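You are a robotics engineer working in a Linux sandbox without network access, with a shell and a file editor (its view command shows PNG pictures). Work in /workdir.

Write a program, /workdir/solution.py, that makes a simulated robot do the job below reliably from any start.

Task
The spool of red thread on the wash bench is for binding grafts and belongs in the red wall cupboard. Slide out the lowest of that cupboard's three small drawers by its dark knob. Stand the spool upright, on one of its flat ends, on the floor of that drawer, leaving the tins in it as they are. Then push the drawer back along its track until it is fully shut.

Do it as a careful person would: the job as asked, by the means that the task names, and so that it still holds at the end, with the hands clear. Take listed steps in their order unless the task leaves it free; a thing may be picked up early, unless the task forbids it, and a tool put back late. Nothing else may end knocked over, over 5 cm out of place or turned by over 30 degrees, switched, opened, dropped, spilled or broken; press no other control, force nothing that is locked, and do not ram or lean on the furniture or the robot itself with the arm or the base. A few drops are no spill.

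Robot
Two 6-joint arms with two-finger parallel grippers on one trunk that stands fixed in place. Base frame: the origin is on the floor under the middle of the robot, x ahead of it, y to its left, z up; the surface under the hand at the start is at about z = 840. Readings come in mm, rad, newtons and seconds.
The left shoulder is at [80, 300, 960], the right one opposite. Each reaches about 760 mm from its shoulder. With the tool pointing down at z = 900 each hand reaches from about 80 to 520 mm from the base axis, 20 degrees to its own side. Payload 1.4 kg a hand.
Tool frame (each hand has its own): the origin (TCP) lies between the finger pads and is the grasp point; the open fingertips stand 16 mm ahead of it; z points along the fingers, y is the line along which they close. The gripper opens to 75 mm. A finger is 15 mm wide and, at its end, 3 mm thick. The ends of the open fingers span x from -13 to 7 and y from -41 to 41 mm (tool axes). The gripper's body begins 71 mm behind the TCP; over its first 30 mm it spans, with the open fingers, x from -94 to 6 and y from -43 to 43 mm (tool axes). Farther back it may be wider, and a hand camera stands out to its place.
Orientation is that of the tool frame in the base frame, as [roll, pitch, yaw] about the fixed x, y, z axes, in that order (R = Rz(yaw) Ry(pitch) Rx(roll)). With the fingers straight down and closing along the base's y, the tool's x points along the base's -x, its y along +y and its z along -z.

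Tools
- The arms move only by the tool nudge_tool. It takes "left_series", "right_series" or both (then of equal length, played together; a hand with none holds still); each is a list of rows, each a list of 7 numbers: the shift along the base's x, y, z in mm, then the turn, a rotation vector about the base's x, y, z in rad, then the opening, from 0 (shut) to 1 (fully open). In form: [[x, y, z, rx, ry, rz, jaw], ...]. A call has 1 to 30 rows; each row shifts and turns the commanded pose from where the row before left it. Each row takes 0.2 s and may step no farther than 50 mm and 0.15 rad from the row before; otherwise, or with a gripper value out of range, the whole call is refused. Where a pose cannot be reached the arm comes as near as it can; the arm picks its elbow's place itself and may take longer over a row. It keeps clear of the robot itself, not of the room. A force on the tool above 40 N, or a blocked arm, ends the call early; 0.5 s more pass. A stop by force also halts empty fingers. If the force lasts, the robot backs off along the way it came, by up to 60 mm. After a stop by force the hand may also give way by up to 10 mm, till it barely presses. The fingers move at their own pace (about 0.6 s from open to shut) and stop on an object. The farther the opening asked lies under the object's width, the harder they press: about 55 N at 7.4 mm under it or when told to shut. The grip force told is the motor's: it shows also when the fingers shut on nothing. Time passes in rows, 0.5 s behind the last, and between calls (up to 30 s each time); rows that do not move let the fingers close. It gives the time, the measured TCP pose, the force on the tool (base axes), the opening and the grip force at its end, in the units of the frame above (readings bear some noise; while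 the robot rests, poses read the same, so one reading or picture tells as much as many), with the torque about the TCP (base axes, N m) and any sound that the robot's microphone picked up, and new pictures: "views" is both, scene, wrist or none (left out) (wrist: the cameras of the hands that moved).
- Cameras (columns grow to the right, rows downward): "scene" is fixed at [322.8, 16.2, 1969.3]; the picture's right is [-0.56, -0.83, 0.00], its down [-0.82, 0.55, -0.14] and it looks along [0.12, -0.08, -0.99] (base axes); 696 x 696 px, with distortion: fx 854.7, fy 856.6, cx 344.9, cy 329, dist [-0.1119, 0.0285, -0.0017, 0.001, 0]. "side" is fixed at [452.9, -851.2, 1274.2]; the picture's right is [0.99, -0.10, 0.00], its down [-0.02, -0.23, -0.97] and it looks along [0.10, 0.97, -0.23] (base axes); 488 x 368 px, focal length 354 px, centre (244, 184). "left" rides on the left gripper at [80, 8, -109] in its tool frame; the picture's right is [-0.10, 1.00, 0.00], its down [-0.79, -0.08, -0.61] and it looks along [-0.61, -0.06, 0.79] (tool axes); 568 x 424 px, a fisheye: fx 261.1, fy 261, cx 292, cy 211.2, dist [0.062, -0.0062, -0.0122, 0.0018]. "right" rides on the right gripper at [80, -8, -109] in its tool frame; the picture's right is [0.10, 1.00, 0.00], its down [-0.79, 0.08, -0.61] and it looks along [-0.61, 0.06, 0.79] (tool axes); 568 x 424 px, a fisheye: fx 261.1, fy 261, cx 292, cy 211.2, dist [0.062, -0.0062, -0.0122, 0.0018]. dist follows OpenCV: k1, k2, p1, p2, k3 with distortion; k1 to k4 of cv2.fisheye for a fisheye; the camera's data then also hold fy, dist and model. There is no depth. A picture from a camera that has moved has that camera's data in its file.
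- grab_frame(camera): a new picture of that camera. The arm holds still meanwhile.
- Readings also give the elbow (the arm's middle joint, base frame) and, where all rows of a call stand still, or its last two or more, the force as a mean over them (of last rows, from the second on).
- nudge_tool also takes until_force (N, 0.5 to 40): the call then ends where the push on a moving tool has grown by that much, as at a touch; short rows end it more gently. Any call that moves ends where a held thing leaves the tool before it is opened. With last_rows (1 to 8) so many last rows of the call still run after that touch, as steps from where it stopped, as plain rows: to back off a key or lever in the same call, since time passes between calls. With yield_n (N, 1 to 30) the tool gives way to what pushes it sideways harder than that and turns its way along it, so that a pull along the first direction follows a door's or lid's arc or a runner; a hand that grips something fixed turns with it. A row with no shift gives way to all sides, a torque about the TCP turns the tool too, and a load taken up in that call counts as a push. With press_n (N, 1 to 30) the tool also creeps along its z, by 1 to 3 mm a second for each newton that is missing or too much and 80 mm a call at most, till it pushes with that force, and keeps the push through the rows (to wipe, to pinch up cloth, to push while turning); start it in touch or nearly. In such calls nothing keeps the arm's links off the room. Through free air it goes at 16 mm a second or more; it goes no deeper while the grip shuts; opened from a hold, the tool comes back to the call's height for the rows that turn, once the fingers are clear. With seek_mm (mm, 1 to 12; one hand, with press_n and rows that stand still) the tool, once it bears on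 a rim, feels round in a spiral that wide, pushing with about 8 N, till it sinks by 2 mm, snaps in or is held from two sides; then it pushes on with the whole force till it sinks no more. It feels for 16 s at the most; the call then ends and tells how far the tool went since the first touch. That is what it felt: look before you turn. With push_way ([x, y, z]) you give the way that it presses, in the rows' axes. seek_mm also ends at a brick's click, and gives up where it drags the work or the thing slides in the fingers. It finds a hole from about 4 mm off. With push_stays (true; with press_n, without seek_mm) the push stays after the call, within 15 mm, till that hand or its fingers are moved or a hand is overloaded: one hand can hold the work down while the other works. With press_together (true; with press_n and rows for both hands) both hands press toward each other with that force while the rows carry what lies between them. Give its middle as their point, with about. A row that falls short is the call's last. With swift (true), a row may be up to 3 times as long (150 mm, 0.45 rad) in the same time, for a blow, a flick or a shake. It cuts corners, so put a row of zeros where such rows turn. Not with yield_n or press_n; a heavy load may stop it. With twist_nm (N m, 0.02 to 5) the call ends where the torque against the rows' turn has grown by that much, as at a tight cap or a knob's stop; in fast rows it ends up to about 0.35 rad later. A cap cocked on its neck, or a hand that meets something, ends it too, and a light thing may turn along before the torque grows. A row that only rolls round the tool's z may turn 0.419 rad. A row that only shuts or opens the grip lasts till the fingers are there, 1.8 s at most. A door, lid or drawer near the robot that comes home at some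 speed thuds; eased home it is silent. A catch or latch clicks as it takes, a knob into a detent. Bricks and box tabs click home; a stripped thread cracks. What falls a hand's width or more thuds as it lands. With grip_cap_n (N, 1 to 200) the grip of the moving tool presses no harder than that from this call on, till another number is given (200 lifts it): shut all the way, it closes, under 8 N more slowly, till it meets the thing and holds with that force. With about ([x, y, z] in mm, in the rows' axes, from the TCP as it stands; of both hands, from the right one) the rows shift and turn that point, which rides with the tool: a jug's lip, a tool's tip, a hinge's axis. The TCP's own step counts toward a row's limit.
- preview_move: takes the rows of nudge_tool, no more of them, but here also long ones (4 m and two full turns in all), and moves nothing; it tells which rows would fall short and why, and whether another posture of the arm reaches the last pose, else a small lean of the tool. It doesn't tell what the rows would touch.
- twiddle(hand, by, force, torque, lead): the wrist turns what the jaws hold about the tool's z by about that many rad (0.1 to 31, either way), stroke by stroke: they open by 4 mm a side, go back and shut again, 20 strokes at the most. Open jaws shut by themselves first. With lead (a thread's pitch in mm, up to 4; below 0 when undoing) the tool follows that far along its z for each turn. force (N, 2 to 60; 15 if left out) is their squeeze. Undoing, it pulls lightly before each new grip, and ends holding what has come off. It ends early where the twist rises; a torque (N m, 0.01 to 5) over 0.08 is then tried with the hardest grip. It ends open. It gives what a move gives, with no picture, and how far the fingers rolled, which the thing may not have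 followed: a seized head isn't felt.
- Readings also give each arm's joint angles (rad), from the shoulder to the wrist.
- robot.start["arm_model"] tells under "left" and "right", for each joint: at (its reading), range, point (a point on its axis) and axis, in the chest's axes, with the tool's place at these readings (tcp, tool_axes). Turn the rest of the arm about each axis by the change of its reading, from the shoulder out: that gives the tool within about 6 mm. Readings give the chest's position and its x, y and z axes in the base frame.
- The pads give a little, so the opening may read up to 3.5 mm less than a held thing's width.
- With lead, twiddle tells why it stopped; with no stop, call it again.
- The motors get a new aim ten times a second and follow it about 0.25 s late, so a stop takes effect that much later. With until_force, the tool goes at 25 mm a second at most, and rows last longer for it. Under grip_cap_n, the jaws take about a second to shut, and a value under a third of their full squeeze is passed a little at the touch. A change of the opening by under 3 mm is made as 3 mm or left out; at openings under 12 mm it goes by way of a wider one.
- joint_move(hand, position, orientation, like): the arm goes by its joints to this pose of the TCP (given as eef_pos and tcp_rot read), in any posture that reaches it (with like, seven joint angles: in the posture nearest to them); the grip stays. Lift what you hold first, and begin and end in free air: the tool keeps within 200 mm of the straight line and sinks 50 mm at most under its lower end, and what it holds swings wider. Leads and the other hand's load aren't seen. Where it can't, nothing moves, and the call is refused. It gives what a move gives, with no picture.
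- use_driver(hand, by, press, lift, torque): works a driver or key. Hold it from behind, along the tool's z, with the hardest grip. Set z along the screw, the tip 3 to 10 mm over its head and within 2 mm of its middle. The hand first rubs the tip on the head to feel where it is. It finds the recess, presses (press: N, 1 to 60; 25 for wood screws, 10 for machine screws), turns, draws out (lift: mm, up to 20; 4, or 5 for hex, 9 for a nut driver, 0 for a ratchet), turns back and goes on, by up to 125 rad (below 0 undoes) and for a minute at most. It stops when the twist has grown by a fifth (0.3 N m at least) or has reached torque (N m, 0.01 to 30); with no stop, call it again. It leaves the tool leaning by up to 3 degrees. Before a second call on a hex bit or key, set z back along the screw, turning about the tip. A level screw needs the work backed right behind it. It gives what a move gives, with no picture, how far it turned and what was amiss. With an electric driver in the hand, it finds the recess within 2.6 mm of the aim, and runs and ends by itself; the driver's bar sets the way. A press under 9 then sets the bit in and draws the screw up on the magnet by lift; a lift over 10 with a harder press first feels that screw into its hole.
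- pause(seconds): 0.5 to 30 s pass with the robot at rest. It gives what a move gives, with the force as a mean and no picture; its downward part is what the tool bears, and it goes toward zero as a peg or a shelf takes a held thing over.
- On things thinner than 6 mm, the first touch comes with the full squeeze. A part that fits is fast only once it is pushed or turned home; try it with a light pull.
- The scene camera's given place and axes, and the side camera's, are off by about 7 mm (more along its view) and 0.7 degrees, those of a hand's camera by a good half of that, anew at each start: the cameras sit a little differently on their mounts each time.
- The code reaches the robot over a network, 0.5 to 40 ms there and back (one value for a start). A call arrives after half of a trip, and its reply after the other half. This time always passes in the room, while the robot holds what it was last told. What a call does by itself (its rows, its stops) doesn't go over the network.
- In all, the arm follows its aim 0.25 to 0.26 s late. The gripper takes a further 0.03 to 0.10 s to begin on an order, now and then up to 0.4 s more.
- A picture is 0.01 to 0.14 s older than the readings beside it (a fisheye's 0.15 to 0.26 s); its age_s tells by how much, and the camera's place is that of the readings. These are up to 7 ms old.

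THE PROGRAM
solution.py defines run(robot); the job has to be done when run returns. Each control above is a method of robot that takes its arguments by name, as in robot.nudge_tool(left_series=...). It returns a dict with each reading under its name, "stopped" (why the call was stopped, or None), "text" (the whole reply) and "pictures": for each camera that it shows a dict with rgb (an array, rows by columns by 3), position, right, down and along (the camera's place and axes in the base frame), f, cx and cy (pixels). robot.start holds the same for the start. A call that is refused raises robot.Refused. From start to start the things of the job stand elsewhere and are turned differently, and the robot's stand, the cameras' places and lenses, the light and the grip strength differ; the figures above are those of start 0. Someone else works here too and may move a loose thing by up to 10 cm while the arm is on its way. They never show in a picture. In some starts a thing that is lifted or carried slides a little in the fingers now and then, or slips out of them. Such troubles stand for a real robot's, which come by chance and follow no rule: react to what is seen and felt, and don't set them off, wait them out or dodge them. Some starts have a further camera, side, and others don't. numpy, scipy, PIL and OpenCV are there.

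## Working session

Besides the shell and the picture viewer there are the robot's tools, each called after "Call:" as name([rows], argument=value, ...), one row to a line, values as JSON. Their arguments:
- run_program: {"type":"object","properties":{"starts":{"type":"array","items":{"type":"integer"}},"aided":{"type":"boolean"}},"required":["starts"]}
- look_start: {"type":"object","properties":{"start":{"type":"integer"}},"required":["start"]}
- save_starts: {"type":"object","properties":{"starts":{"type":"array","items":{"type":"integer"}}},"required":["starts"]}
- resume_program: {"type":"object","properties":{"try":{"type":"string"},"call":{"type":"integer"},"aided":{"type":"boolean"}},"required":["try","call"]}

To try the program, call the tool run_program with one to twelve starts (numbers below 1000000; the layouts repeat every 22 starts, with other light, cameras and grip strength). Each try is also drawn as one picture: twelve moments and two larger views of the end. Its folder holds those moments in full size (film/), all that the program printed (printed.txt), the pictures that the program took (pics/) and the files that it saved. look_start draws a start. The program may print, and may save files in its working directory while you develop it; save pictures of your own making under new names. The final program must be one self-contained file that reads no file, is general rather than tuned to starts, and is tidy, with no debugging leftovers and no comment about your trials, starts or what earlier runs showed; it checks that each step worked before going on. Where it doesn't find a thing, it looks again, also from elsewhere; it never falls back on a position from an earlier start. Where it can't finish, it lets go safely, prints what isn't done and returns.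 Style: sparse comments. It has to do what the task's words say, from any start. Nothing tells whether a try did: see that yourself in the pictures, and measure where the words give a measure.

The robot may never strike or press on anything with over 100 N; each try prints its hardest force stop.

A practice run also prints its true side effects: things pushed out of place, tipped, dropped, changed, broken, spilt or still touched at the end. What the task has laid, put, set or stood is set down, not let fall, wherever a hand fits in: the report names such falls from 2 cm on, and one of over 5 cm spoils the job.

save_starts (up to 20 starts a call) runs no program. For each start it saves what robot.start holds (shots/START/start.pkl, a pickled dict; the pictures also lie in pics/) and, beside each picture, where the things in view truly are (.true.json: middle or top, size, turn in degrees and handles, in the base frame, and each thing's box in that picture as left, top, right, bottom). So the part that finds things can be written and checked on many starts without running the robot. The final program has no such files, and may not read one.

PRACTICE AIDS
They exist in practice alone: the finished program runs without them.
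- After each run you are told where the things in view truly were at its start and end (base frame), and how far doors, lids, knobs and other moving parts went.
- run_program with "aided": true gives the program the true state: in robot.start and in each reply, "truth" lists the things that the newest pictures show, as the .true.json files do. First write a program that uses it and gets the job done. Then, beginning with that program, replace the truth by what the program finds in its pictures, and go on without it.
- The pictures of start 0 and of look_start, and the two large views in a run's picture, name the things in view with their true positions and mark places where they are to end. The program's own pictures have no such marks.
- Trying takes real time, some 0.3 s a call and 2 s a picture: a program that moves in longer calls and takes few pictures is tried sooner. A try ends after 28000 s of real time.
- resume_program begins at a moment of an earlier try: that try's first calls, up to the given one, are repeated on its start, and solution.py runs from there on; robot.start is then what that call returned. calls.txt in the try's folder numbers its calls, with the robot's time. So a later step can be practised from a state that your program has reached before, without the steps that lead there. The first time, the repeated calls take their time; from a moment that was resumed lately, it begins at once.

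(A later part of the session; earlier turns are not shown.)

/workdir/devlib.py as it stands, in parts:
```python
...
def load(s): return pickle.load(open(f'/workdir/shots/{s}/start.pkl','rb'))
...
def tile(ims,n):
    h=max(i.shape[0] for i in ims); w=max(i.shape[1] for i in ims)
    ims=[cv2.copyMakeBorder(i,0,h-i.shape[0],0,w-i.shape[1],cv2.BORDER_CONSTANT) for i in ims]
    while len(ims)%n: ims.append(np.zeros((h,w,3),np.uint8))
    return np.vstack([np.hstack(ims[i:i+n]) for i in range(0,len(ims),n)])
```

```bash
cd /workdir && cat src/20_vision.py && cat devlib.py
```

```text
class View:
    """A picture with its lens and its place."""

    def __init__(self, picture):
        self.rgb = cv2.GaussianBlur(np.asarray(picture["rgb"], np.float32), (0, 0), 0.6)
        self.size = np.array(self.rgb.shape[1::-1])
        self.p = np.array(picture["position"], float)
        self.R = rot(rotvec(np.array([picture[k] for k in ("right", "down", "along")], float).T))
        self.f = np.array([picture["f"], picture.get("fy", picture["f"])], float)
        self.c = np.array([picture["cx"], picture["cy"]], float)
        self.fisheye = picture.get("model") == "fisheye"
        self.dist = np.array(picture.get("dist", np.zeros(5)), float)
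        self.clear = np.ones(self.rgb.shape[:2], np.uint8)
        r, g, b = np.moveaxis(cv2.GaussianBlur(self.rgb, (0, 0), 0.8) + 6, -1, 0)
        self.red, self.blue = np.log(r / g), np.log(b / g)

    def pixels(self, local):
        x, y, z = np.moveaxis(np.asarray(local, float), -1, 0)
        if self.fisheye:
            r = np.hypot(x, y) + 1e-9
            a = np.minimum(np.arctan2(r, z), 1.4)
            k = a * np.polyval(np.r_[self.dist[::-1], 1], a * a) / r
            u, v = x * k, y * k
        else:
            k1, k2, p1, p2, k3 = self.dist
            z = np.maximum(z, 1.0)
            x, y = np.clip(x / z, -1.2, 1.2), np.clip(y / z, -1.2, 1.2)
            s = x * x + y * y
            k = 1 + s * (k1 + s * (k2 + s * k3))
            u = x * k + 2 * p1 * x * y + p2 * (s + 2 * x * x)
            v = y * k + p1 * (s + 2 * y * y) + 2 * p2 * x * y
        return np.stack([u, v], -1) * self.f + self.c

    def project(self, points):
        return self.pixels((np.asarray(points, float) - self.p) @ self.R)

    def rays(self, pixels):
        n = (np.asarray(pixels, float) - self.c) / self.f
        if self.fisheye:
            r = np.linalg.norm(n, axis=-1, keepdims=True) + 1e-9
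            a = np.minimum(r, 1.4)
            for _ in range(8):
                a = np.minimum(r / np.polyval(np.r_[self.dist[::-1], 1], a * a), 1.4)
            return np.concatenate([n / r * np.sin(a), np.cos(a)], -1) @ self.R.T
        flat = cv2.undistortPoints(n.reshape(-1, 1, 2), np.eye(3), self.dist).reshape(n.shape)
        return unit(np.concatenate([flat, np.ones_like(flat[..., :1])], -1)) @ self.R.T

    def at_height(self, pixels, z):
        rays = self.rays(pixels)
        return self.p + rays * (z - self.p[2]) / np.minimum(rays[..., 2:], -1e-3)

    def shows(self, pixels):
        inside = np.all((pixels > 3) & (pixels < self.size - 4), -1)
        if self.fisheye:
            inside &= np.linalg.norm((pixels - self.c) / self.f, axis=-1) < 1.08
        u, v = np.moveaxis(np.clip(pixels, 0, self.size - 1).astype(int), -1, 0)
        return inside & (self.clear[v, u] > 0)

    def cover(self, points, margin=7):
        """Marks the picture of a convex body as hidden."""
        hull = cv2.convexHull(np.round(self.project(points)).astype(np.int32))
        cv2.fillConvexPoly(self.clear, hull, 0)
        cv2.polylines(self.clear, [hull], True, 0, margin)

    def move(self, shift, turn):
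        self.p, self.R = self.p + shift, rot(turn) @ self.R


def sample(image, pixels, order=1):
    flat = np.reshape(pixels, (-1, 2))
    return map_coordinates(image, flat[:, ::-1].T, order=order, mode="nearest").reshape(pixels.shape[:-1])


def find_edges(image, at, normal, reach, dark_line):
    """Searches along the normals for the best rise or dark line; gives its offsets and contrasts."""
    steps = np.arange(-reach - 3, reach + 3.01, 0.5)
    along = normal[:, ::-1] * [1, -1]
    line = at[:, None] + steps[:, None] * normal[:, None]
    profile = np.mean([sample(image, line + k * along[:, None]) for k in (-1, 0, 1)], 0)
    shifted = [profile[:, k:len(steps) - 12 + k] for k in range(13)]
    if dark_line:
        rise, level = np.minimum(shifted[0], shifted[12]) - shifted[6], np.maximum(shifted[0], shifted[12])
    else:
        rise, level = shifted[7] + shifted[8] - shifted[5] - shifted[4], shifted[8] + shifted[4]
    steps = steps[6:-6]
    best = np.argmax(rise * (1 - 0.4 * (steps / reach) ** 2), 1)
    rows, inner = np.arange(len(at)), np.clip(best, 1, len(steps) - 2)
    a, b, c = (rise[rows, inner + k] for k in (-1, 0, 1))
    offset = steps[inner] + 0.5 * np.clip(0.5 * (a - c) / np.minimum(a - 2 * b + c, -1e-6), -1, 1)
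    return offset, np.where(best == inner, b / (np.abs(level[rows, inner]) + 10), 0)


def fit_outline(view, outline, sigma, reaches, guess=None):
    """Fits parameters, expected at 0 +- sigma, so that a model's outline lies on the picture's edges.

    outline(x) lists groups of (image, points, tangents, bright sides, weights) in the camera's frame; a
    group without bright sides is a dark line. Gives the parameters and, for each group, the weight of
    the points that found their edge and of those in view.
    """
    sigma = np.asarray(sigma, float)
    x = np.zeros(len(sigma)) if guess is None else np.array(guess, float)

    def misses(x):
        return [np.sum((view.pixels(g[1]) - f[0]) * f[1], 1) for g, f in zip(outline(x), found)]

    for reach in reaches:
        found = []
        for image, points, tangents, sides, weights in outline(x):
            at = view.pixels(points)
            normal = unit((view.pixels(points + tangents) - at)[:, ::-1] * [1, -1])
            if sides is not None:
                normal[np.sum(normal * (view.pixels(points + sides) - at), 1) < 0] *= -1
            offset, contrast = find_edges(image, at, normal, reach, sides is None)
            seen = view.shows(at) * weights
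            found.append((at + offset[:, None] * normal, normal, seen * np.clip(contrast / 0.08 - 0.4, 0, 1), seen))
        weights, scale = np.concatenate([f[2] for f in found]), 0.3 * reach
        miss = np.concatenate(misses(x))
        J = np.array([np.concatenate(misses(x + d)) - miss for d in np.diag(0.01 * sigma)]).T / 0.01
        step = np.zeros(len(x))
        for _ in range(4):
            w = weights / (1 + ((miss + J @ step) / scale) ** 2) ** 2 / scale ** 2
            step = -np.linalg.solve(J.T @ (w[:, None] * J) + np.eye(len(x)), J.T @ (w * miss) + x / sigma)
        x = x + sigma * step
    return x, np.array([(np.sum(f[2] * (np.abs(m) < 1.2)), np.sum(f[3])) for f, m in zip(found, misses(x))])


def fit_fingers(view, p, R, gap):
    """How far the hand camera sits from its given place, in tool axes, and how sure that is."""
    outer = np.array([[6, 3.2, 13], [6, 7.1, -10], [6, 15.4, -30], [6, 22.1, -46]])
    inner = np.array([[-11.2, 0, 11], [-20.2, 0, 0], [-29.2, 0, -14], [-38.5, 0, -28]])
    marks = [(np.array([6, y, 16.4]), LEFT, UP) for y in (1.2, 1.5, 1.8)]
    for line, side in ((outer, LEFT), (inner, -LEFT)):
        marks += [(a + t * (b - a), unit(b - a), side) for a, b in zip(line, line[1:]) for t in (0.17, 0.5, 0.83)]
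    marks = np.array(marks)
    marks[:, 0, 1] += gap / 2
    points, tangents, sides = np.concatenate([marks, marks * [1, -1, 1]]).swapaxes(0, 1)
    axes, origin = R.T @ view.R, (view.p - p) @ R

    def outline(x):
        return [(view.rgb[..., 0], (points - origin - x) @ axes, tangents @ axes, sides @ axes, 1.0)]

    shift, ((hit, seen),) = fit_outline(view, outline, [3, 3, 3], (10, 7, 4, 2))
    return shift, hit / max(seen, 1)


class Cupboard:
    """Where the cupboard is and how far its lowest drawer is out."""

    def __init__(self, origin):
        self.origin, self.yaw, self.out = np.array(origin, float), 0.0, 0.0

    @property
    def axes(self):
        return rot(self.yaw * UP)

    def world(self, points):
        return np.asarray(points, float) @ self.axes.T + self.origin

    def local(self, points):
        return (points - self.origin) @ self.axes

    @staticmethod
    def per_drawer(points, out):
        return np.concatenate([points + [-out * (i == 0), 0, PITCH * i] for i in range(3)])

    @staticmethod
    def in_sight(points, eye, out):
        """Which points on the drawers' fronts the lowest one doesn't hide."""
        seen = np.ones(len(points), bool)
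        for x in (FACE - out, PANEL_BACK - out):
            t = (x - eye[0]) / np.maximum(points[:, 0] - eye[0], 1e-6)
            _, y, z = (eye + t[:, None] * (points - eye)).T
            seen &= ~((t > 0) & (points[:, 0] > x + 15) & (np.abs(y) < PANEL_HALF + 2) & (z > PANEL_LOW) & (z < PANEL_TOP + 2))
        return seen

    def search(self, view, shifts, turns):
        """The changes of the camera's place that best put pale labels and dark knobs on red fronts."""
        label = [[FACE, y, z] for y in (-27, 27) for z in (30, 42)]
        knob = [[KNOB[0], y, 0] for y in (-4, 4)]
        paint = [[FACE, y, z] for y in (-46, 46) for z in (5, 36)]
        points = self.per_drawer(np.array(label + knob + paint, float), self.out)
        sight = self.in_sight(points, self.local(view.p), self.out)
        light = np.log(cv2.GaussianBlur(view.rgb, (0, 0), 1.2).mean(2) + 6)
        offsets, ranked = self.world(points) - view.p - shifts[:, None], []
        for turn in turns:
            at = view.pixels(offsets @ (rot(turn) @ view.R))
            red, lit, seen = (a.reshape(-1, 3, 10) for a in
                              (sample(view.red, at, 0), sample(light, at, 0), view.shows(at) & sight))
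            seen_paint = seen[..., 6:] + 1e-3
            red, lit = (np.average(a[..., 6:], -1, seen_paint, keepdims=True) - a for a in (red, lit))
            lit[..., :4] *= -1
            match = np.clip(np.minimum(red / 0.3, lit / 0.25), -0.3, 1) * seen
            score = (match[..., :4].sum(-1) + 2 * match[..., 4:6].sum(-1)).sum(-1)
            ranked += [(score[i], np.r_[shifts[i], turn]) for i in np.argsort(-score)[:12]]
        return [change for _, change in sorted(ranked, key=lambda r: -r[0])]

    def fit(self, view, guess, sigma):
        """Refines a change of the camera's place (shift, turn) and of the drawer's travel."""
        marks = [([FACE, y, z], LEFT, side) for y in np.linspace(-30, 30, 7)
                 for z, side in ((LABEL_LOW, UP), (LABEL_TOP, -UP))]
        marks += [([FACE, s * LABEL_HALF, z], UP, -s * LEFT) for z in np.linspace(28, 44, 5) for s in (-1, 1)]
        label, label_tangents, label_sides = np.array(marks).swapaxes(0, 1)
        seams = np.array([[FACE + 1, y, SEAM + PITCH * i] for y in np.linspace(-155, 155, 20)
                          for i in range(self.out > 10, 2)])
        angles = np.arange(14)[:, None] * math.pi / 7
        pale, axes = view.rgb[..., 1:].mean(2), self.axes

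        def outline(x):
            eye, R, out = self.local(view.p + x[:3]), axes.T @ rot(x[3:6]) @ view.R, self.out + x[6]
            labels = self.per_drawer(label, out)
            centres = self.per_drawer(KNOB[0] * AHEAD[None], out)[:, None]
            toward = (eye - centres) / KNOB
            across = unit(np.cross(toward, LEFT + 0.01))
            rim = np.cos(angles) * across + np.sin(angles) * np.cross(unit(toward), across)
            knobs, knob_tangents, knob_sides = (a.reshape(-1, 3) for a in (
                centres + KNOB * rim, unit(KNOB * np.cross(toward, rim)), unit(KNOB * rim)))
            groups = [(pale, labels, np.tile(label_tangents, (3, 1)), np.tile(label_sides, (3, 1))),
                      (view.rgb[..., 0], knobs, knob_tangents, knob_sides),
                      (view.rgb[..., 0], seams, LEFT, None)]
            return [(image, (points - eye) @ R, tangents @ R, None if sides is None else sides @ R,
                     self.in_sight(points, eye, out)) for image, points, tangents, sides in groups]

        return fit_outline(view, outline, sigma, (6, 5, 3, 2, 2), np.r_[guess, 0])

    def best_fit(self, view, shifts, turns, sigma):
        fits = [self.fit(view, guess, sigma) for guess in self.search(view, shifts, turns)[:12:3]]
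        return max(fits, key=lambda fit: fit[1][:, 0].sum())


def grid(*ranges):
    return np.array(list(itertools.product(*ranges)), float)


def spool_outline(centre, axis, eye):
    """Points, tangents and inward sides of the outline of the red thread."""
    toward = eye - centre
    height = toward @ axis
    front = unit(toward - height * axis)
    side = np.cross(axis, front)
    away = max(toward @ front, 2 * SPOOL_RADIUS)
    slope = (abs(height) - THREAD_HALF) / away
    hidden = max(slope, 0) * math.sqrt(SPOOL_RADIUS ** 2 - THREAD_RADIUS ** 2)
    near = math.copysign(1, height)
    marks = []
    for s in (-1, 1):
        out = THREAD_RADIUS / away * front + s * math.sqrt(1 - (THREAD_RADIUS / away) ** 2) * side
        for t in np.linspace(1.5 - THREAD_HALF, max(THREAD_HALF - 2 - hidden, -12), 9):
            marks.append((centre + THREAD_RADIUS * out + near * t * axis, axis, -out))
        radius = SPOOL_RADIUS if s * height > THREAD_HALF else THREAD_RADIUS
        for a in np.linspace(-1, 1, 9) * math.asin(0.8 * THREAD_RADIUS / radius):
            out = math.cos(a) * front + math.sin(a) * side
            marks.append((centre + radius * out + s * THREAD_HALF * axis, np.cross(axis, out), -s * axis))
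    return np.array(marks).swapaxes(0, 1)


def fit_spool(view, centre, axis, sigma):
    """Fits the spool's shift and turn, then the camera's rise and lean; gives these and the share matched."""
    thread = np.maximum(view.rgb[..., 0] - 1.75 * view.rgb[..., 1] + 0.3 * view.rgb[..., 2], -200)
    thread = np.clip(thread + 40, 0, None)

    def outline(x):
        eye, R = view.p + x[6] * UP, rot([x[7], x[8], 0]) @ view.R
        points, tangents, sides = spool_outline(centre + x[:3], rot(x[3:6]) @ axis, eye)
        return [(thread, (points - eye) @ R, tangents @ R, sides @ R, 1.0)]

    x, ((hit, seen),) = fit_outline(view, outline, np.maximum(sigma, 1e-4), (8, 6, 4, 2, 2))
    return x, hit / max(seen, 16)


def thread_blobs(view):
    """Middles and solid angles of the patches as red as the thread."""
    mask = (view.red > 0.85) & (view.red + view.blue > 0.6) & (view.rgb[..., 0] > 18)
    _, _, stats, middles = cv2.connectedComponentsWithStats(mask.astype(np.uint8))
    blobs = []
    for area, middle in zip(stats[1:, 4], middles[1:]):
        if area >= 25:
            ray, right, down = view.rays(middle + [[0, 0], [1, 0], [0, 1]])
            blobs.append((middle, area * np.linalg.norm(np.cross(right - ray, down - ray))))
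    return sorted(blobs, key=lambda blob: -blob[1])
import pickle,json,glob,cv2,numpy as np
def load(s): return pickle.load(open(f'/workdir/shots/{s}/start.pkl','rb'))
def truth(s):
    T={}
    for f in sorted(glob.glob(f'/workdir/shots/{s}/pics/*.true.json')):
        for t in json.load(open(f))['things']:
            L=T.setdefault(t['name'],[])
            if not any(u.get('centre')==t.get('centre') for u in L): L.append(t)
    return T
def crop(rgb,box,k,gamma=0.6,grid=0):
    x0,y0,x1,y1=box
    im=(255*(rgb[y0:y1,x0:x1,::-1]/255.)**gamma).astype(np.uint8)
    im=cv2.resize(im,None,fx=k,fy=k,interpolation=cv2.INTER_CUBIC)
    if grid:
        for x in range((x0//grid+1)*grid,x1,grid):
            X=int((x-x0+.5)*k); cv2.line(im,(X,0),(X,8),(0,255,255),1); cv2.putText(im,str(x),(X-12,20),0,.4,(0,255,255),1)
        for y in range((y0//grid+1)*grid,y1,grid):
            Y=int((y-y0+.5)*k); cv2.line(im,(0,Y),(8,Y),(0,255,255),1); cv2.putText(im,str(y),(10,Y+4),0,.4,(0,255,255),1)
    return im
def tile(ims,n):
    h=max(i.shape[0] for i in ims); w=max(i.shape[1] for i in ims)
    ims=[cv2.copyMakeBorder(i,0,h-i.shape[0],0,w-i.shape[1],cv2.BORDER_CONSTANT) for i in ims]
    while len(ims)%n: ims.append(np.zeros((h,w,3),np.uint8))
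    return np.vstack([np.hstack(ims[i:i+n]) for i in range(0,len(ims),n)])
```

```bash
cd /workdir && cat t_place.py && cat t_scene.py && cat old/x_common.py && ls old runs
```

```text
from geo import *
def hand(gap):
    P=[]
    for sg in (-1,1):
        for z,e,xi in ((16,3,-8),(5,5,-16),(-10,7,-27),(-20,11,-33),(-30,15.5,-40),(-40,20,-55),(-50,23,-90),(-62,24,-94)):
            for x in (7,xi):
                P+=[[x,sg*gap/2,z],[x,sg*(gap/2+e),z]]
    for z in (-62,-70,-78,-86):
        for y in np.linspace(-43,43,7): P+=[[6,y,z]]
        for y in (-43,43): P+=[[-20,y,z],[-94,y,z]]
    for z in np.arange(-90,-200,-10):
        for a in np.linspace(-1.5,1.5,5): P.append([-44+29*np.cos(a),29*np.sin(a),z])
    for x in np.arange(-15,80,5):
        for y in (-12,4): P+=[[x,y,-118],[x,y,-127]]
    u,w=np.array([-.61,0,.79]),np.array([-.79,0,-.61])
    for a in (-1,0,1):
        for b in (-1,0,1):
            for c in (-1,1): P.append(np.array([89,-9+13*c,-121])+12.5*(a*u+b*w))
    return np.array(P,float)
def box(P,lo,hi):
    d=np.maximum(np.array(lo)-P,P-np.array(hi)); return np.linalg.norm(np.maximum(d,0),axis=-1)+np.minimum(d.max(-1),0)
H=hand(40); out=157
B=[((24-out,-168,-29),(36-out,168,55.5)),((36-out,-159,-24),(40,-151,42)),((24,-175,59),(240,175,600)),((-out,-11,-11),(24-out,11,11)),((0,-11,77),(24,11,100)),((0,-11,166),(24,11,188))]
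def reach(p,R):
    W=p-R@[44,0,166.5]; d=W[:2]-[60,-300]; r=np.linalg.norm(d); z=R[:,2]; l=unit([z[:2]@d/r,z[2]])
    return np.hypot(r-20-74*l[0],W[2]-960-74*l[1])
for K in ([598,-30,1157],[598,20,1157],[648,-30,1157],[648,20,1157]):
  for lim,b in ((511,12),(503,12),(503,18)):
    print(K,lim,b)
    for th in (45,50,55,60,65,70,75,80,85,90):
        best=(-99,)
        for al in (0,5,10,15,20,30):
            R=aim(math.radians(al),math.radians(th)); HH=H@R.T
            for ys in (-120,-110,-100,-90):
                for xs in np.arange(-95,10,2.):
                    p=np.array([xs,ys,26-b])-R@[7,0,5]
                    if reach(p+K,R)>lim: break
                    c=min(box(HH+p,*x).min() for x in B)
                    if c>best[0]: best=(round(c,1),al,xs,ys)
        print('  ',th,[float(x) for x in best],end='')
    print()
from geo import *
from devlib import *
import time
for s in range(40):
    st=load(s); T=truth(s); K=np.array(T['grafting drawer'][0]['handles'][0])
    v=View(st['pictures']['scene']); c=Cupboard(K); t=time.time()
    r=np.arange(-24,25,3)
    x,h=c.best_fit(v,grid(r,r,(-12,0,12)),[np.zeros(3)],[8,8,10,.008,.008,.008,.01])
    P=np.array([[550,-280,840.]]); a=v.project(P); v.move(x[:3],x[3:6])
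    print(s,x[:3].round(0),np.degrees(x[3:6]).round(1),h.round(0).tolist(),'bench shift',(v.at_height(a,840)-P).round(0)[0,:2],round(time.time()-t,1),end=' ')
    sp=np.array(T['thread spool'][0]['centre']); B=[v.at_height(m,sp[2]) for m,a in thread_blobs(v)]
    B=[b for b in B if np.linalg.norm(b-sp)<40]
    if B:
        x,q=fit_spool(v,B[0],UP,[10,10,0,0,0,0,0,0,0]); print('spool err',(B[0]+x[:3]-sp).round(0)[:2],round(q,2))
    else: print()

import pickle
LOG=[]
class Arm:
    def __init__(s,robot,side):
        s.r=robot; s.side=side; s.kin=Kinematics(robot.start,side); s.read(robot.start); s.cp,s.cR=s.p.copy(),s.R.copy(); s.jaw=s.gap/75
    def read(s,o):
        s.o=o
        s.p=np.array(o[s.side+'_eef_pos']); s.R=Rotation.from_euler('xyz',o[s.side+'_tcp_rot']).as_matrix()
        s.q=np.array(o[s.side+'_joint angles'])[s.kin.real]; s.gap=o[s.side+'_finger_gap']; s.F=np.array(o[s.side+'_contact_force'])
    def go(s,p,R=None,jaw=None,step=35,turn=0.12,rest=1,tag='',**kw):
        R=s.cR if R is None else R
        if jaw is not None: s.jaw=jaw
        d=np.array(p,float)-s.cp; w=rotvec(R@s.cR.T)
        n=max(1,math.ceil(max(np.linalg.norm(d)/step,np.linalg.norm(w)/turn)))
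        rows=[[*(d/n),*(w/n),s.jaw]]*n+[[0]*6+[s.jaw]]*rest
        o=s.r.nudge_tool(**{s.side+'_series':[[float(x) for x in r] for r in rows]},**kw)
        s.read(o); s.cp,s.cR=np.array(p,float),R
        print(tag,s.side,'t',o['time_s'],'cmd',np.round(p,1),'err',np.round(s.p-s.cp,1),'rot',np.round(np.degrees(rotvec(s.R@R.T)),1),'F',s.F,'gap',s.gap,'q',s.q,o['stopped'])
        return o
def snap(robot,cam,tag):
    o=robot.grab_frame(camera=cam)
    LOG.append((tag,cam,o)); pickle.dump(LOG,open('log.pkl','wb'))
    return o
def thing(o,name):
    return [t for t in (o['truth']['things'] if isinstance(o['truth'],dict) else o['truth']) if t['name']==name]
old:
cam.py
edge.py
kin.py
x1.py
x2.py
x3.py
x_common.py

runs:
003_start0
004_start0
005_start0
006_start0
```

View /workdir/start0/pics/000_scene.png

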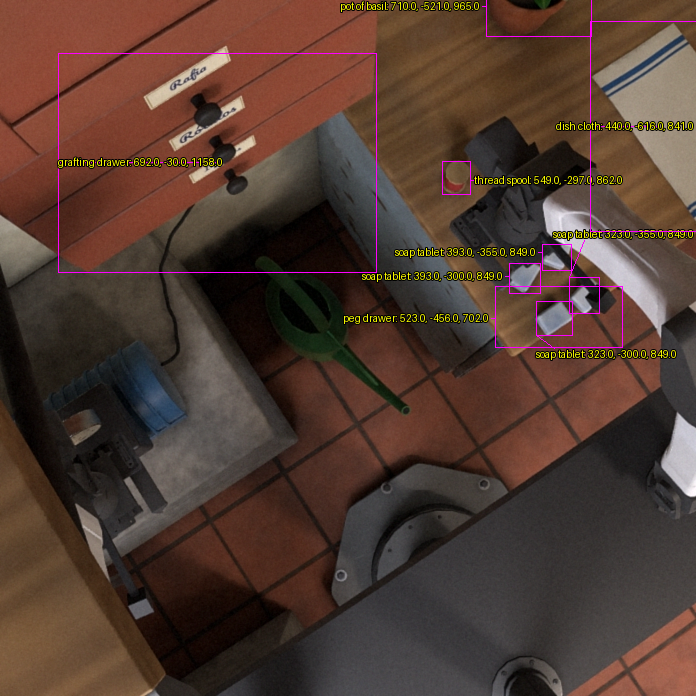

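View /workdir/start0/pics/000_side.png

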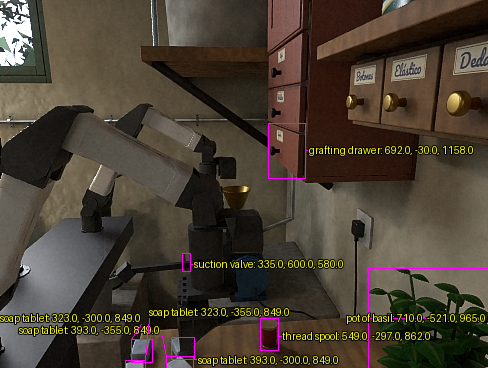

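```bash
cd /workdir && cat old/x3.py; cat old/kin.py; ls runs/005_start0 runs/005_start0/pics; cat runs/005_start0/printed.txt | head -60
```

```text
def run(robot):
    Rr=Arm(robot,'right')
    Rr.go(Rr.cp+[-30,0,150],aim(0,0.7))
    fw=aim(0,math.pi/2)
    Rr.go([500,-400,1180],fw,jaw=0.4)
    Rr.go([540,-590,1200],fw,jaw=0.4); snap(robot,'side','side'); LOG.append(('o','',Rr.o))
    Rr.go([540,-635,1215],rot([-math.pi/2,0,0])@fw,jaw=0.4); snap(robot,'side','a'); LOG.append(('o','',Rr.o))
    Rr.go([540,-590,1200],fw,jaw=0.4)
    Rr.go([540,-545,1215],rot([math.pi/2,0,0])@fw,jaw=0.4); snap(robot,'side','b'); LOG.append(('o','',Rr.o))
    snap(robot,'right','b')
import math

import cv2
import numpy as np
from scipy.ndimage import map_coordinates
from scipy.spatial.transform import Rotation

UP = np.array([0.0, 0.0, 1.0])


def unit(v):
    v = np.asarray(v, float)
    return v / np.linalg.norm(v, axis=-1, keepdims=True)


def rot(vector):
    return Rotation.from_rotvec(vector).as_matrix()


def rotvec(matrix):
    return Rotation.from_matrix(matrix).as_rotvec()


def aim(heading, tilt):
    """Tool axes with level jaws, the fingers tilted from straight down toward a heading."""
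    return rot([0, 0, heading]) @ rot([0, -tilt, 0]) @ np.diag([-1.0, 1.0, -1.0])


class Kinematics:
    """Forward and inverse kinematics of one arm, from the robot's own arm model."""

    def __init__(self, start, side):
        model = start["arm_model"][side]
        real = [i for i, a in enumerate(model["axis"]) if any(a)]
        chest, axes = np.array(start["chest position"]), np.array(start["chest axes"], float).T
        self.real = real
        self.at = np.array(model["at"])[real]
        self.limits = np.array(model["range"])[real]
        self.points = np.array(model["point"])[real] @ axes.T + chest
        self.axes = unit(np.array(model["axis"])[real] @ axes.T)
        self.tcp = axes @ model["tcp"] + chest
        self.tool = Rotation.from_matrix(axes @ np.array(model["tool_axes"]).T).as_matrix()

    def forward(self, q):
        R, t = np.eye(3), np.zeros(3)
        points, axes = [], []
        for point, axis, angle in zip(self.points, self.axes, q - self.at):
            points.append(R @ point + t)
            axes.append(R @ axis)
            step = rot(axis * angle)
            R, t = R @ step, t + R @ (point - step @ point)
        return R @ self.tcp + t, R @ self.tool, np.array(points), np.array(axes)

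    def inverse(self, p, R, seed=None, margin=0.03):
        q = (self.at if seed is None else seed).copy()
        for _ in range(60):
            pos, ori, points, axes = self.forward(q)
            err = np.r_[p - pos, 300 * rotvec(R @ ori.T)]
            if np.linalg.norm(err) < 0.2:
                return q
            J = np.c_[np.cross(axes, pos - points), 300 * axes].T
            dq = J.T @ np.linalg.solve(J @ J.T + 30 * np.eye(6), err)
            q = q + dq * min(1.0, 0.4 / np.abs(dq).max())
            q = np.clip(q, self.limits[:, 0] + margin, self.limits[:, 1] - margin)
            q[2] = max(q[2], 0.36)
        return None
runs/005_start0:
calls.txt
film
film.png
log.pkl
pics
printed.txt
solution.py

runs/005_start0/pics:
000_left.json
000_left.png
000_right.json
000_right.png
000_scene.json
000_scene.png
000_side.json
000_side.png
005_left.json
005_left.png
007_left.json
007_left.png
009_left.json
009_left.png
011_left.json
011_left.png
022_left.json
022_left.png
023_scene.json
023_scene.png
024_side.json
024_side.png
027_left.json
027_left.png
031_left.json
031_left.png
033_scene.json
033_scene.png
036_right.json
036_right.png
039_right.json
039_right.png
041_right.json
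041_right.png
042_side.json
042_side.png
 left t 1.4 cmd [377.9 297.7 975.3] err [-1.3 -0.4 -6.4] rot [ 0.  1. -0.] F [-0.1  0.8 -2.3] gap 75.0 q [ 0.007  0.354  1.452  1.347  1.567 -0.005] None
 left t 4.5 cmd [ 400  200 1100] err [-0.3  1.1 -0.3] rot [-0.1  0.5  0.6] F [1.9 1.1 1.3] gap 75.0 q [ 0.206 -0.536  2.262  0.127  1.395 -0.047] None
 left t 6.8 cmd [ 548.  -30. 1157.] err [-1.3  4.6  4.2] rot [-0.4 -0.1 -0.2] F [-2.8  3.4 -1.3] gap 52.9 q [ 0.792  0.429  1.361 -0.222  2.36   0.005] None
 left t 8.2 cmd [ 573.  -30. 1156.] err [-3.9  1.6  4. ] rot [-0.6 -0.4  0.2] F [-4.9  3.8 -1.4] gap 52.9 q [ 0.764  0.51   1.255 -0.202  2.339  0.005] None
 left t 9.5 cmd [ 601.  -30. 1156.] err [-3.6  1.7  4.6] rot [-0.5 -0.4  0.2] F [-5.9  4.5 -2.5] gap 52.9 q [ 0.726  0.606  1.103 -0.148  2.3    0.003] None
 left t 11.6 cmd [ 601.  -30. 1156.] err [-3.4  4.5  4.1] rot [-0.4 -0.2  1. ] F [-5.9  3.2 -0.7] gap 21.3 q [ 0.724  0.607  1.1   -0.141  2.311  0.003] None
55.0
 left t 13.0 cmd [ 580.  -30. 1156.] err [4.  1.8 4.8] rot [-0.7 -0.9  0.4] F [ 7.3 -5.9  2.6] gap 21.3 q [ 0.745  0.557  1.192 -0.201  2.323 -0.003] None
[11.8]
 left t 14.3 cmd [ 559.  -30. 1156.] err [5.5 1.7 4.5] rot [-0.8 -0.9  0.4] F [ 6.3 -5.9  2.7] gap 21.3 q [ 7.730e-01  4.940e-01  1.286e+00 -2.320e-01  2.351e+00 -2.000e-03] None
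[31.1]
 left t 15.6 cmd [ 538.  -30. 1156.] err [6.3 1.1 4.5] rot [-0.9 -0.8  0.4] F [ 6.4 -4.4  3.6] gap 21.3 q [ 0.805  0.435  1.374 -0.258  2.382  0.   ] None
[51.5, None]
 left t 16.9 cmd [ 517.  -30. 1156.] err [4.7 1.1 4.2] rot [-0.9 -0.7  0.3] F [ 7.2 -6.3  2.9] gap 21.3 q [ 8.410e-01  3.720e-01  1.461e+00 -2.810e-01  2.419e+00  2.000e-03] None
[74.2, None]
 left t 18.3 cmd [ 496.  -30. 1156.] err [5.5 0.8 4. ] rot [-1.  -0.7  0.4] F [ 6.3 -4.4  2.7] gap 21.3 q [ 0.876  0.319  1.531 -0.298  2.452  0.003] None
[94.3, None]
 left t 19.6 cmd [ 475.  -30. 1156.] err [5.4 0.7 3.8] rot [-1.1 -0.5  0.3] F [ 5.1 -3.5  2.4] gap 21.3 q [ 0.915  0.269  1.595 -0.309  2.492  0.007] None
[115.8, None]
 left t 20.9 cmd [ 454.  -30. 1156.] err [5.  0.4 3.5] rot [-1.2 -0.6  0.3] F [ 5.1 -3.9  2.2] gap 21.3 q [ 0.956  0.22   1.658 -0.323  2.532  0.007] None
[137.3, None]
 left t 22.2 cmd [ 433.  -30. 1156.] err [5.9 0.1 3.4] rot [-1.2 -0.4  0.3] F [ 5.3 -4.8  2.5] gap 21.3 q [ 0.998  0.176  1.707 -0.326  2.574  0.01 ] None
[157.6, None]
 left t 24.9 cmd [ 433.  -30. 1156.] err [6.5 0.6 3.1] rot [-1.2 -0.4  0.3] F [-0.2  0.   0.6] gap 52.4 q [ 0.997  0.178  1.709 -0.328  2.574  0.01 ] None
 left t 26.0 cmd [ 393.  -30. 1156.] err [ 2.1 -2.3 -2.4] rot [ 0.5  0.4 -0.3] F [ 1.9 -3.9  1.2] gap 52.4 q [ 1.1    0.103  1.798 -0.314  2.665  0.005] None
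 left t 28.2 cmd [ 370  200 1200] err [-13.9 -12.9 -21. ] rot [0.8 3.6 0.3] F [-1.8  0.4 -1.2] gap 75.0 q [ 0.19  -0.45   1.749  0.738  1.196 -0.155] stopped in row 8 (left hand): the arm was blocked; the commanded pose is now the measured one
 left t 29.1 cmd [ 440  120 1280] err [ -87.8   74.9 -107.9] rot [-0.1  4.1 -4.7] F [-1.6 -0.2  0.6] gap 75.0 q [ 0.199 -0.447  1.731  0.796  1.264 -0.127] stopped in row 2 (left hand): the arm was blocked (forearm on something outside); the commanded pose is now the measured one
 left t 30.8 cmd [ 400  250 1200] err [ -83.5   72.6 -102.9] rot [-1.   3.  -4.5] F [ 1.  -0.5  2.4] gap 75.0 q [-0.41  -0.541  1.963  0.944  0.935 -0.504] None
[{'name': 'grafting drawer', 'centre': [534.0, -30.0, 1158.0], 'handles': [[441.0, -30.0, 1157.0]], 'moves': 'slides', 'axis': [-1.0, 0.0, 0.0], 'now': 157.6, 'shut_open': [0.0, 158.0]}, {'name': 'thread spool', 'centre': [549.0, -297.0, 862.0], 'size': [32.0, 30.0, 44.0], 'yaw': 16.0, 'tilt': 0, 'foot_top_z': [840.0, 884.0]}, {'name': 'grafting drawer', 'top': [572.0, -30.0, 1139.0], 'size': [310.0, 184.0], 'yaw': -90.0}, {'name': 'soap tablet', 'centre': [393.0, -300.0, 849.0], 'size': [40.0, 30.0, 18.0], 'yaw': -66.0, 'tilt': 0, 'foot_top_z': [840.0, 858.0]}, {'name': 'soap tablet', 'centre': [393.0, -355.0, 849.0], 'size': [40.0, 30.0, 18.0], 'yaw': -54.0, 'tilt': 0, 'foot_top_z': [840.0, 858.0]}, {'name': 'soap tablet', 'centre': [323.0, -300.0, 849.0], 'size': [40.0, 30.0, 18.0], 'yaw': -90.0, 'tilt': 0, 'foot_top_z': [840.0, 858.0]}, {'name': 'soap tablet', 'centre': [323.0, -355.0, 849.0], 'size': [40.0, 30.0, 18.0], 'yaw': -78.0, 'tilt': 0, 'foot_top_z': [840.0, 858.0]}, {'name': 'peg drawer', 'centre': [523.0, -456.0, 702.0], 'handles': [[308.0, -456.0, 725.0]], 'moves': 'slides', 'axis':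 [-1.0, 0.0, 0.0], 'now': 0.0, 'shut_open': [0.0, 360.0]}, {'name': 'grafting wax tin', 'centre': [523.0, 88.0, 1150.0], 'size': [74.0, 74.0, 22.0], 'yaw': -96.0, 'tilt': 0, 'foot_top_z': [1139.0, 1161.0]}, {'name': 'dish cloth', 'centre': [440.0, -616.0, 841.0], 'corners': [[572.0, -696.0, 841.0], [570.0, -547.0, 841.0], [308.0, -544.0, 841.0], [311.0, -694.0, 841.0]], 'top_z': 843.0, 'own_corners': [[308.0, -544.0, 841.0], [309.0, -548.0, 843.0], [569.0, -548.0, 843.0], [570.0, -547.0, 841.0]], 'lies_open': 0.53}, {'name': 'priming cock', 'centre': [515.0, 432.0, 830.0], 'handles': [[511.0, 418.0, 830.0]], 'moves': 'turns', 'axis': [-1.0, 0.0, 0.0], 'pivot': [550.0, 450.0, 830.0], 'now': -0.0, 'shut_open': [0.0, 90.0]}, {'name': 'hand pump lever', 'centre': [170.0, 636.0, 993.0], 'handles': [[285.0, 545.0, 1025.0]], 'moves': 'turns', 'axis': [0.0, 1.0, 0.0], 'pivot': [25.0, 740.0, 940.0], 'now': -0.0, 'shut_open': [0.0, 35.0]}, {'name': 'well pump switch', 'centre': [476.0, 325.0, 752.0], 'handles': [[465.0, 325.0, 746.0]], 'moves': 'turns', 'axis': [0.0, 1.0, 0.0], 'pivot': [481.0, 325.0, 755.0], 'now': -30.0, 'shut_open': [-30.0, 30.0]}, {'name': 'pot of basil', 'centre': [710.0, -521.0, 965.0], 'size': [160.0, 160.0, 250.0], 'yaw': -90.0, 'tilt': 0, 'foot_top_z': [840.0, 1090.0]}, {'name': 'grafting wax tin', 'centre': [525.0, -29.0, 1150.0], 'size': [74.0, 74.0, 22.0], 'yaw': -96.0, 'tilt': 0, 'foot_top_z': [1139.0, 1161.0]}]
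 right t 32.8 cmd [ 367.7 -297.6 1034.5] err [0.7 0.3 0. ] rot [-0.   0.2  0.1] F [ 1.2 -0.8  2. ] gap 75.0 q [ 0.012 -0.314  1.983  0.778  1.578  0.007] None
 right t 35.1 cmd [ 400 -260 1290] err [-1.  -0.2  0.3] rot [ 0.1 -0.3  0.1] F [-2.3  2.4 -7.5] gap 75.0 q [-0.047  0.023  0.759  1.299  1.175 -0.213] None
 right t 36.7 cmd [ 450 -130 1280] err [-1.9 -0.5 -1.5] rot [-0.2  0.1  0.3] F [-0.9  0.  -0.4] gap 75.0 q [ 0.41   0.173  0.738  1.082  1.566 -0.005] None
 right t 38.0 cmd [ 510  -80 1280] err [-2.2 -2.4 -0.5] rot [0.  0.2 0.1] F [-3.5 -2.1 -5.3] gap 75.0 q [0.454 0.291 0.757 0.796 1.574 0.002] None
```

```bash
cd /workdir && python3 -c "
from devlib import *
import pickle
L=pickle.load(open('runs/005_start0/log.pkl','rb'))
print([(i,t,c) for i,(t,c,o) in enumerate(L)])
ims=[]
for i in (0,2,4,9,10,12):
    t,c,o=L[i]; im=o['pictures'][c]['rgb']; ims.append(cv2.resize(im[...,::-1],(568,424) if c!='scene' else (424,424)))
cv2.imwrite('tmp/a.png',tile(ims,3))
L=pickle.load(open('runs/003_start0/log.pkl','rb'))
print([(i,t,c) for i,(t,c,o) in enumerate(L)])
o=L[0][2]; print({k:(v if k!='rgb' else v.shape) for k,v in o['pictures']['left'].items()}); print(o['text'])
st=load(0); print(st.keys()); print(st['text'][:3000])
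"
```

```text
[(0, 'look3', 'left'), (1, 'look4', 'left'), (2, 'look5', 'left'), (3, 'gripped', 'left'), (4, 'open', 'left'), (5, 'open', 'scene'), (6, 'open', 'side'), (7, 'back', 'left'), (8, 'above', 'left'), (9, 'open', 'scene'), (10, 'above', 'right'), (11, 'above', 'right'), (12, 'above', 'right'), (13, 'open', 'side')]
[(0, 'look0', 'left'), (1, 'look1', 'left'), (2, 'look2', 'left'), (3, 'look3', 'left'), (4, 'shut', 'left'), (5, 'half', 'left'), (6, 'side', 'side'), (7, 'sp0', 'right'), (8, 'sp1', 'right'), (9, 'side', 'side')]
{'position': array([ 285.9,  256.7, 1053.5]), 'right': array([0.4049, 0.9097, 0.0923]), 'down': array([-0.3734,  0.0724,  0.9249]), 'along': array([ 0.8346, -0.409 ,  0.369 ]), 'f': 261.1, 'cx': 292.0, 'cy': 211.2, 'fy': 261.0, 'dist': array([ 0.062 , -0.0062, -0.0122,  0.0018]), 'model': 'fisheye', 'age_s': 0.199, 'rgb': (424, 568, 3)}
taken
dict_keys(['stopped', 'text', 'time_s', 'left_eef_pos', 'left_tcp_rot', 'left_contact_force', 'left_wrist_torque', 'left_finger_gap', 'left_grip_force', 'left_joint angles', 'left_elbow', 'right_eef_pos', 'right_tcp_rot', 'right_contact_force', 'right_wrist_torque', 'right_finger_gap', 'right_grip_force', 'right_joint angles', 'right_elbow', 'chest position', 'chest axes', 'pictures', 'arm_model'])
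time_s: 0.0
left_eef_pos: [397.9, 297.7, 885.3]
left_tcp_rot: [-3.138, 0.003, 3.131]
left_contact_force: [0.4, 0.2, 0.7]
left_wrist_torque: [0.04, -0.01, 0.04]
left_finger_gap: 75.0
left_grip_force: 0.0
left_joint angles: [0.005, 0.468, 0.0, 1.627, 1.045, 1.567, -0.005]
left_elbow: [198.9, 299.0, 1196.0]
right_eef_pos: [397.7, -297.6, 884.5]
right_tcp_rot: [3.137, 0.001, -3.133]
right_contact_force: [0.1, 0.3, 0.7]
right_wrist_torque: [-0.02, 0.0, -0.02]
right_finger_gap: 75.0
right_grip_force: 0.0
right_joint angles: [0.005, 0.468, 0.0, 1.628, 1.044, 1.566, -0.005]
right_elbow: [198.9, -299.0, 1196.0]
chest position: [0.1, 0.1, 959.9]
chest axes: [[1.0, 0.0, 0.0], [0.0, 1.0, 0.0], [0.0, 0.0, 1.0]]
```

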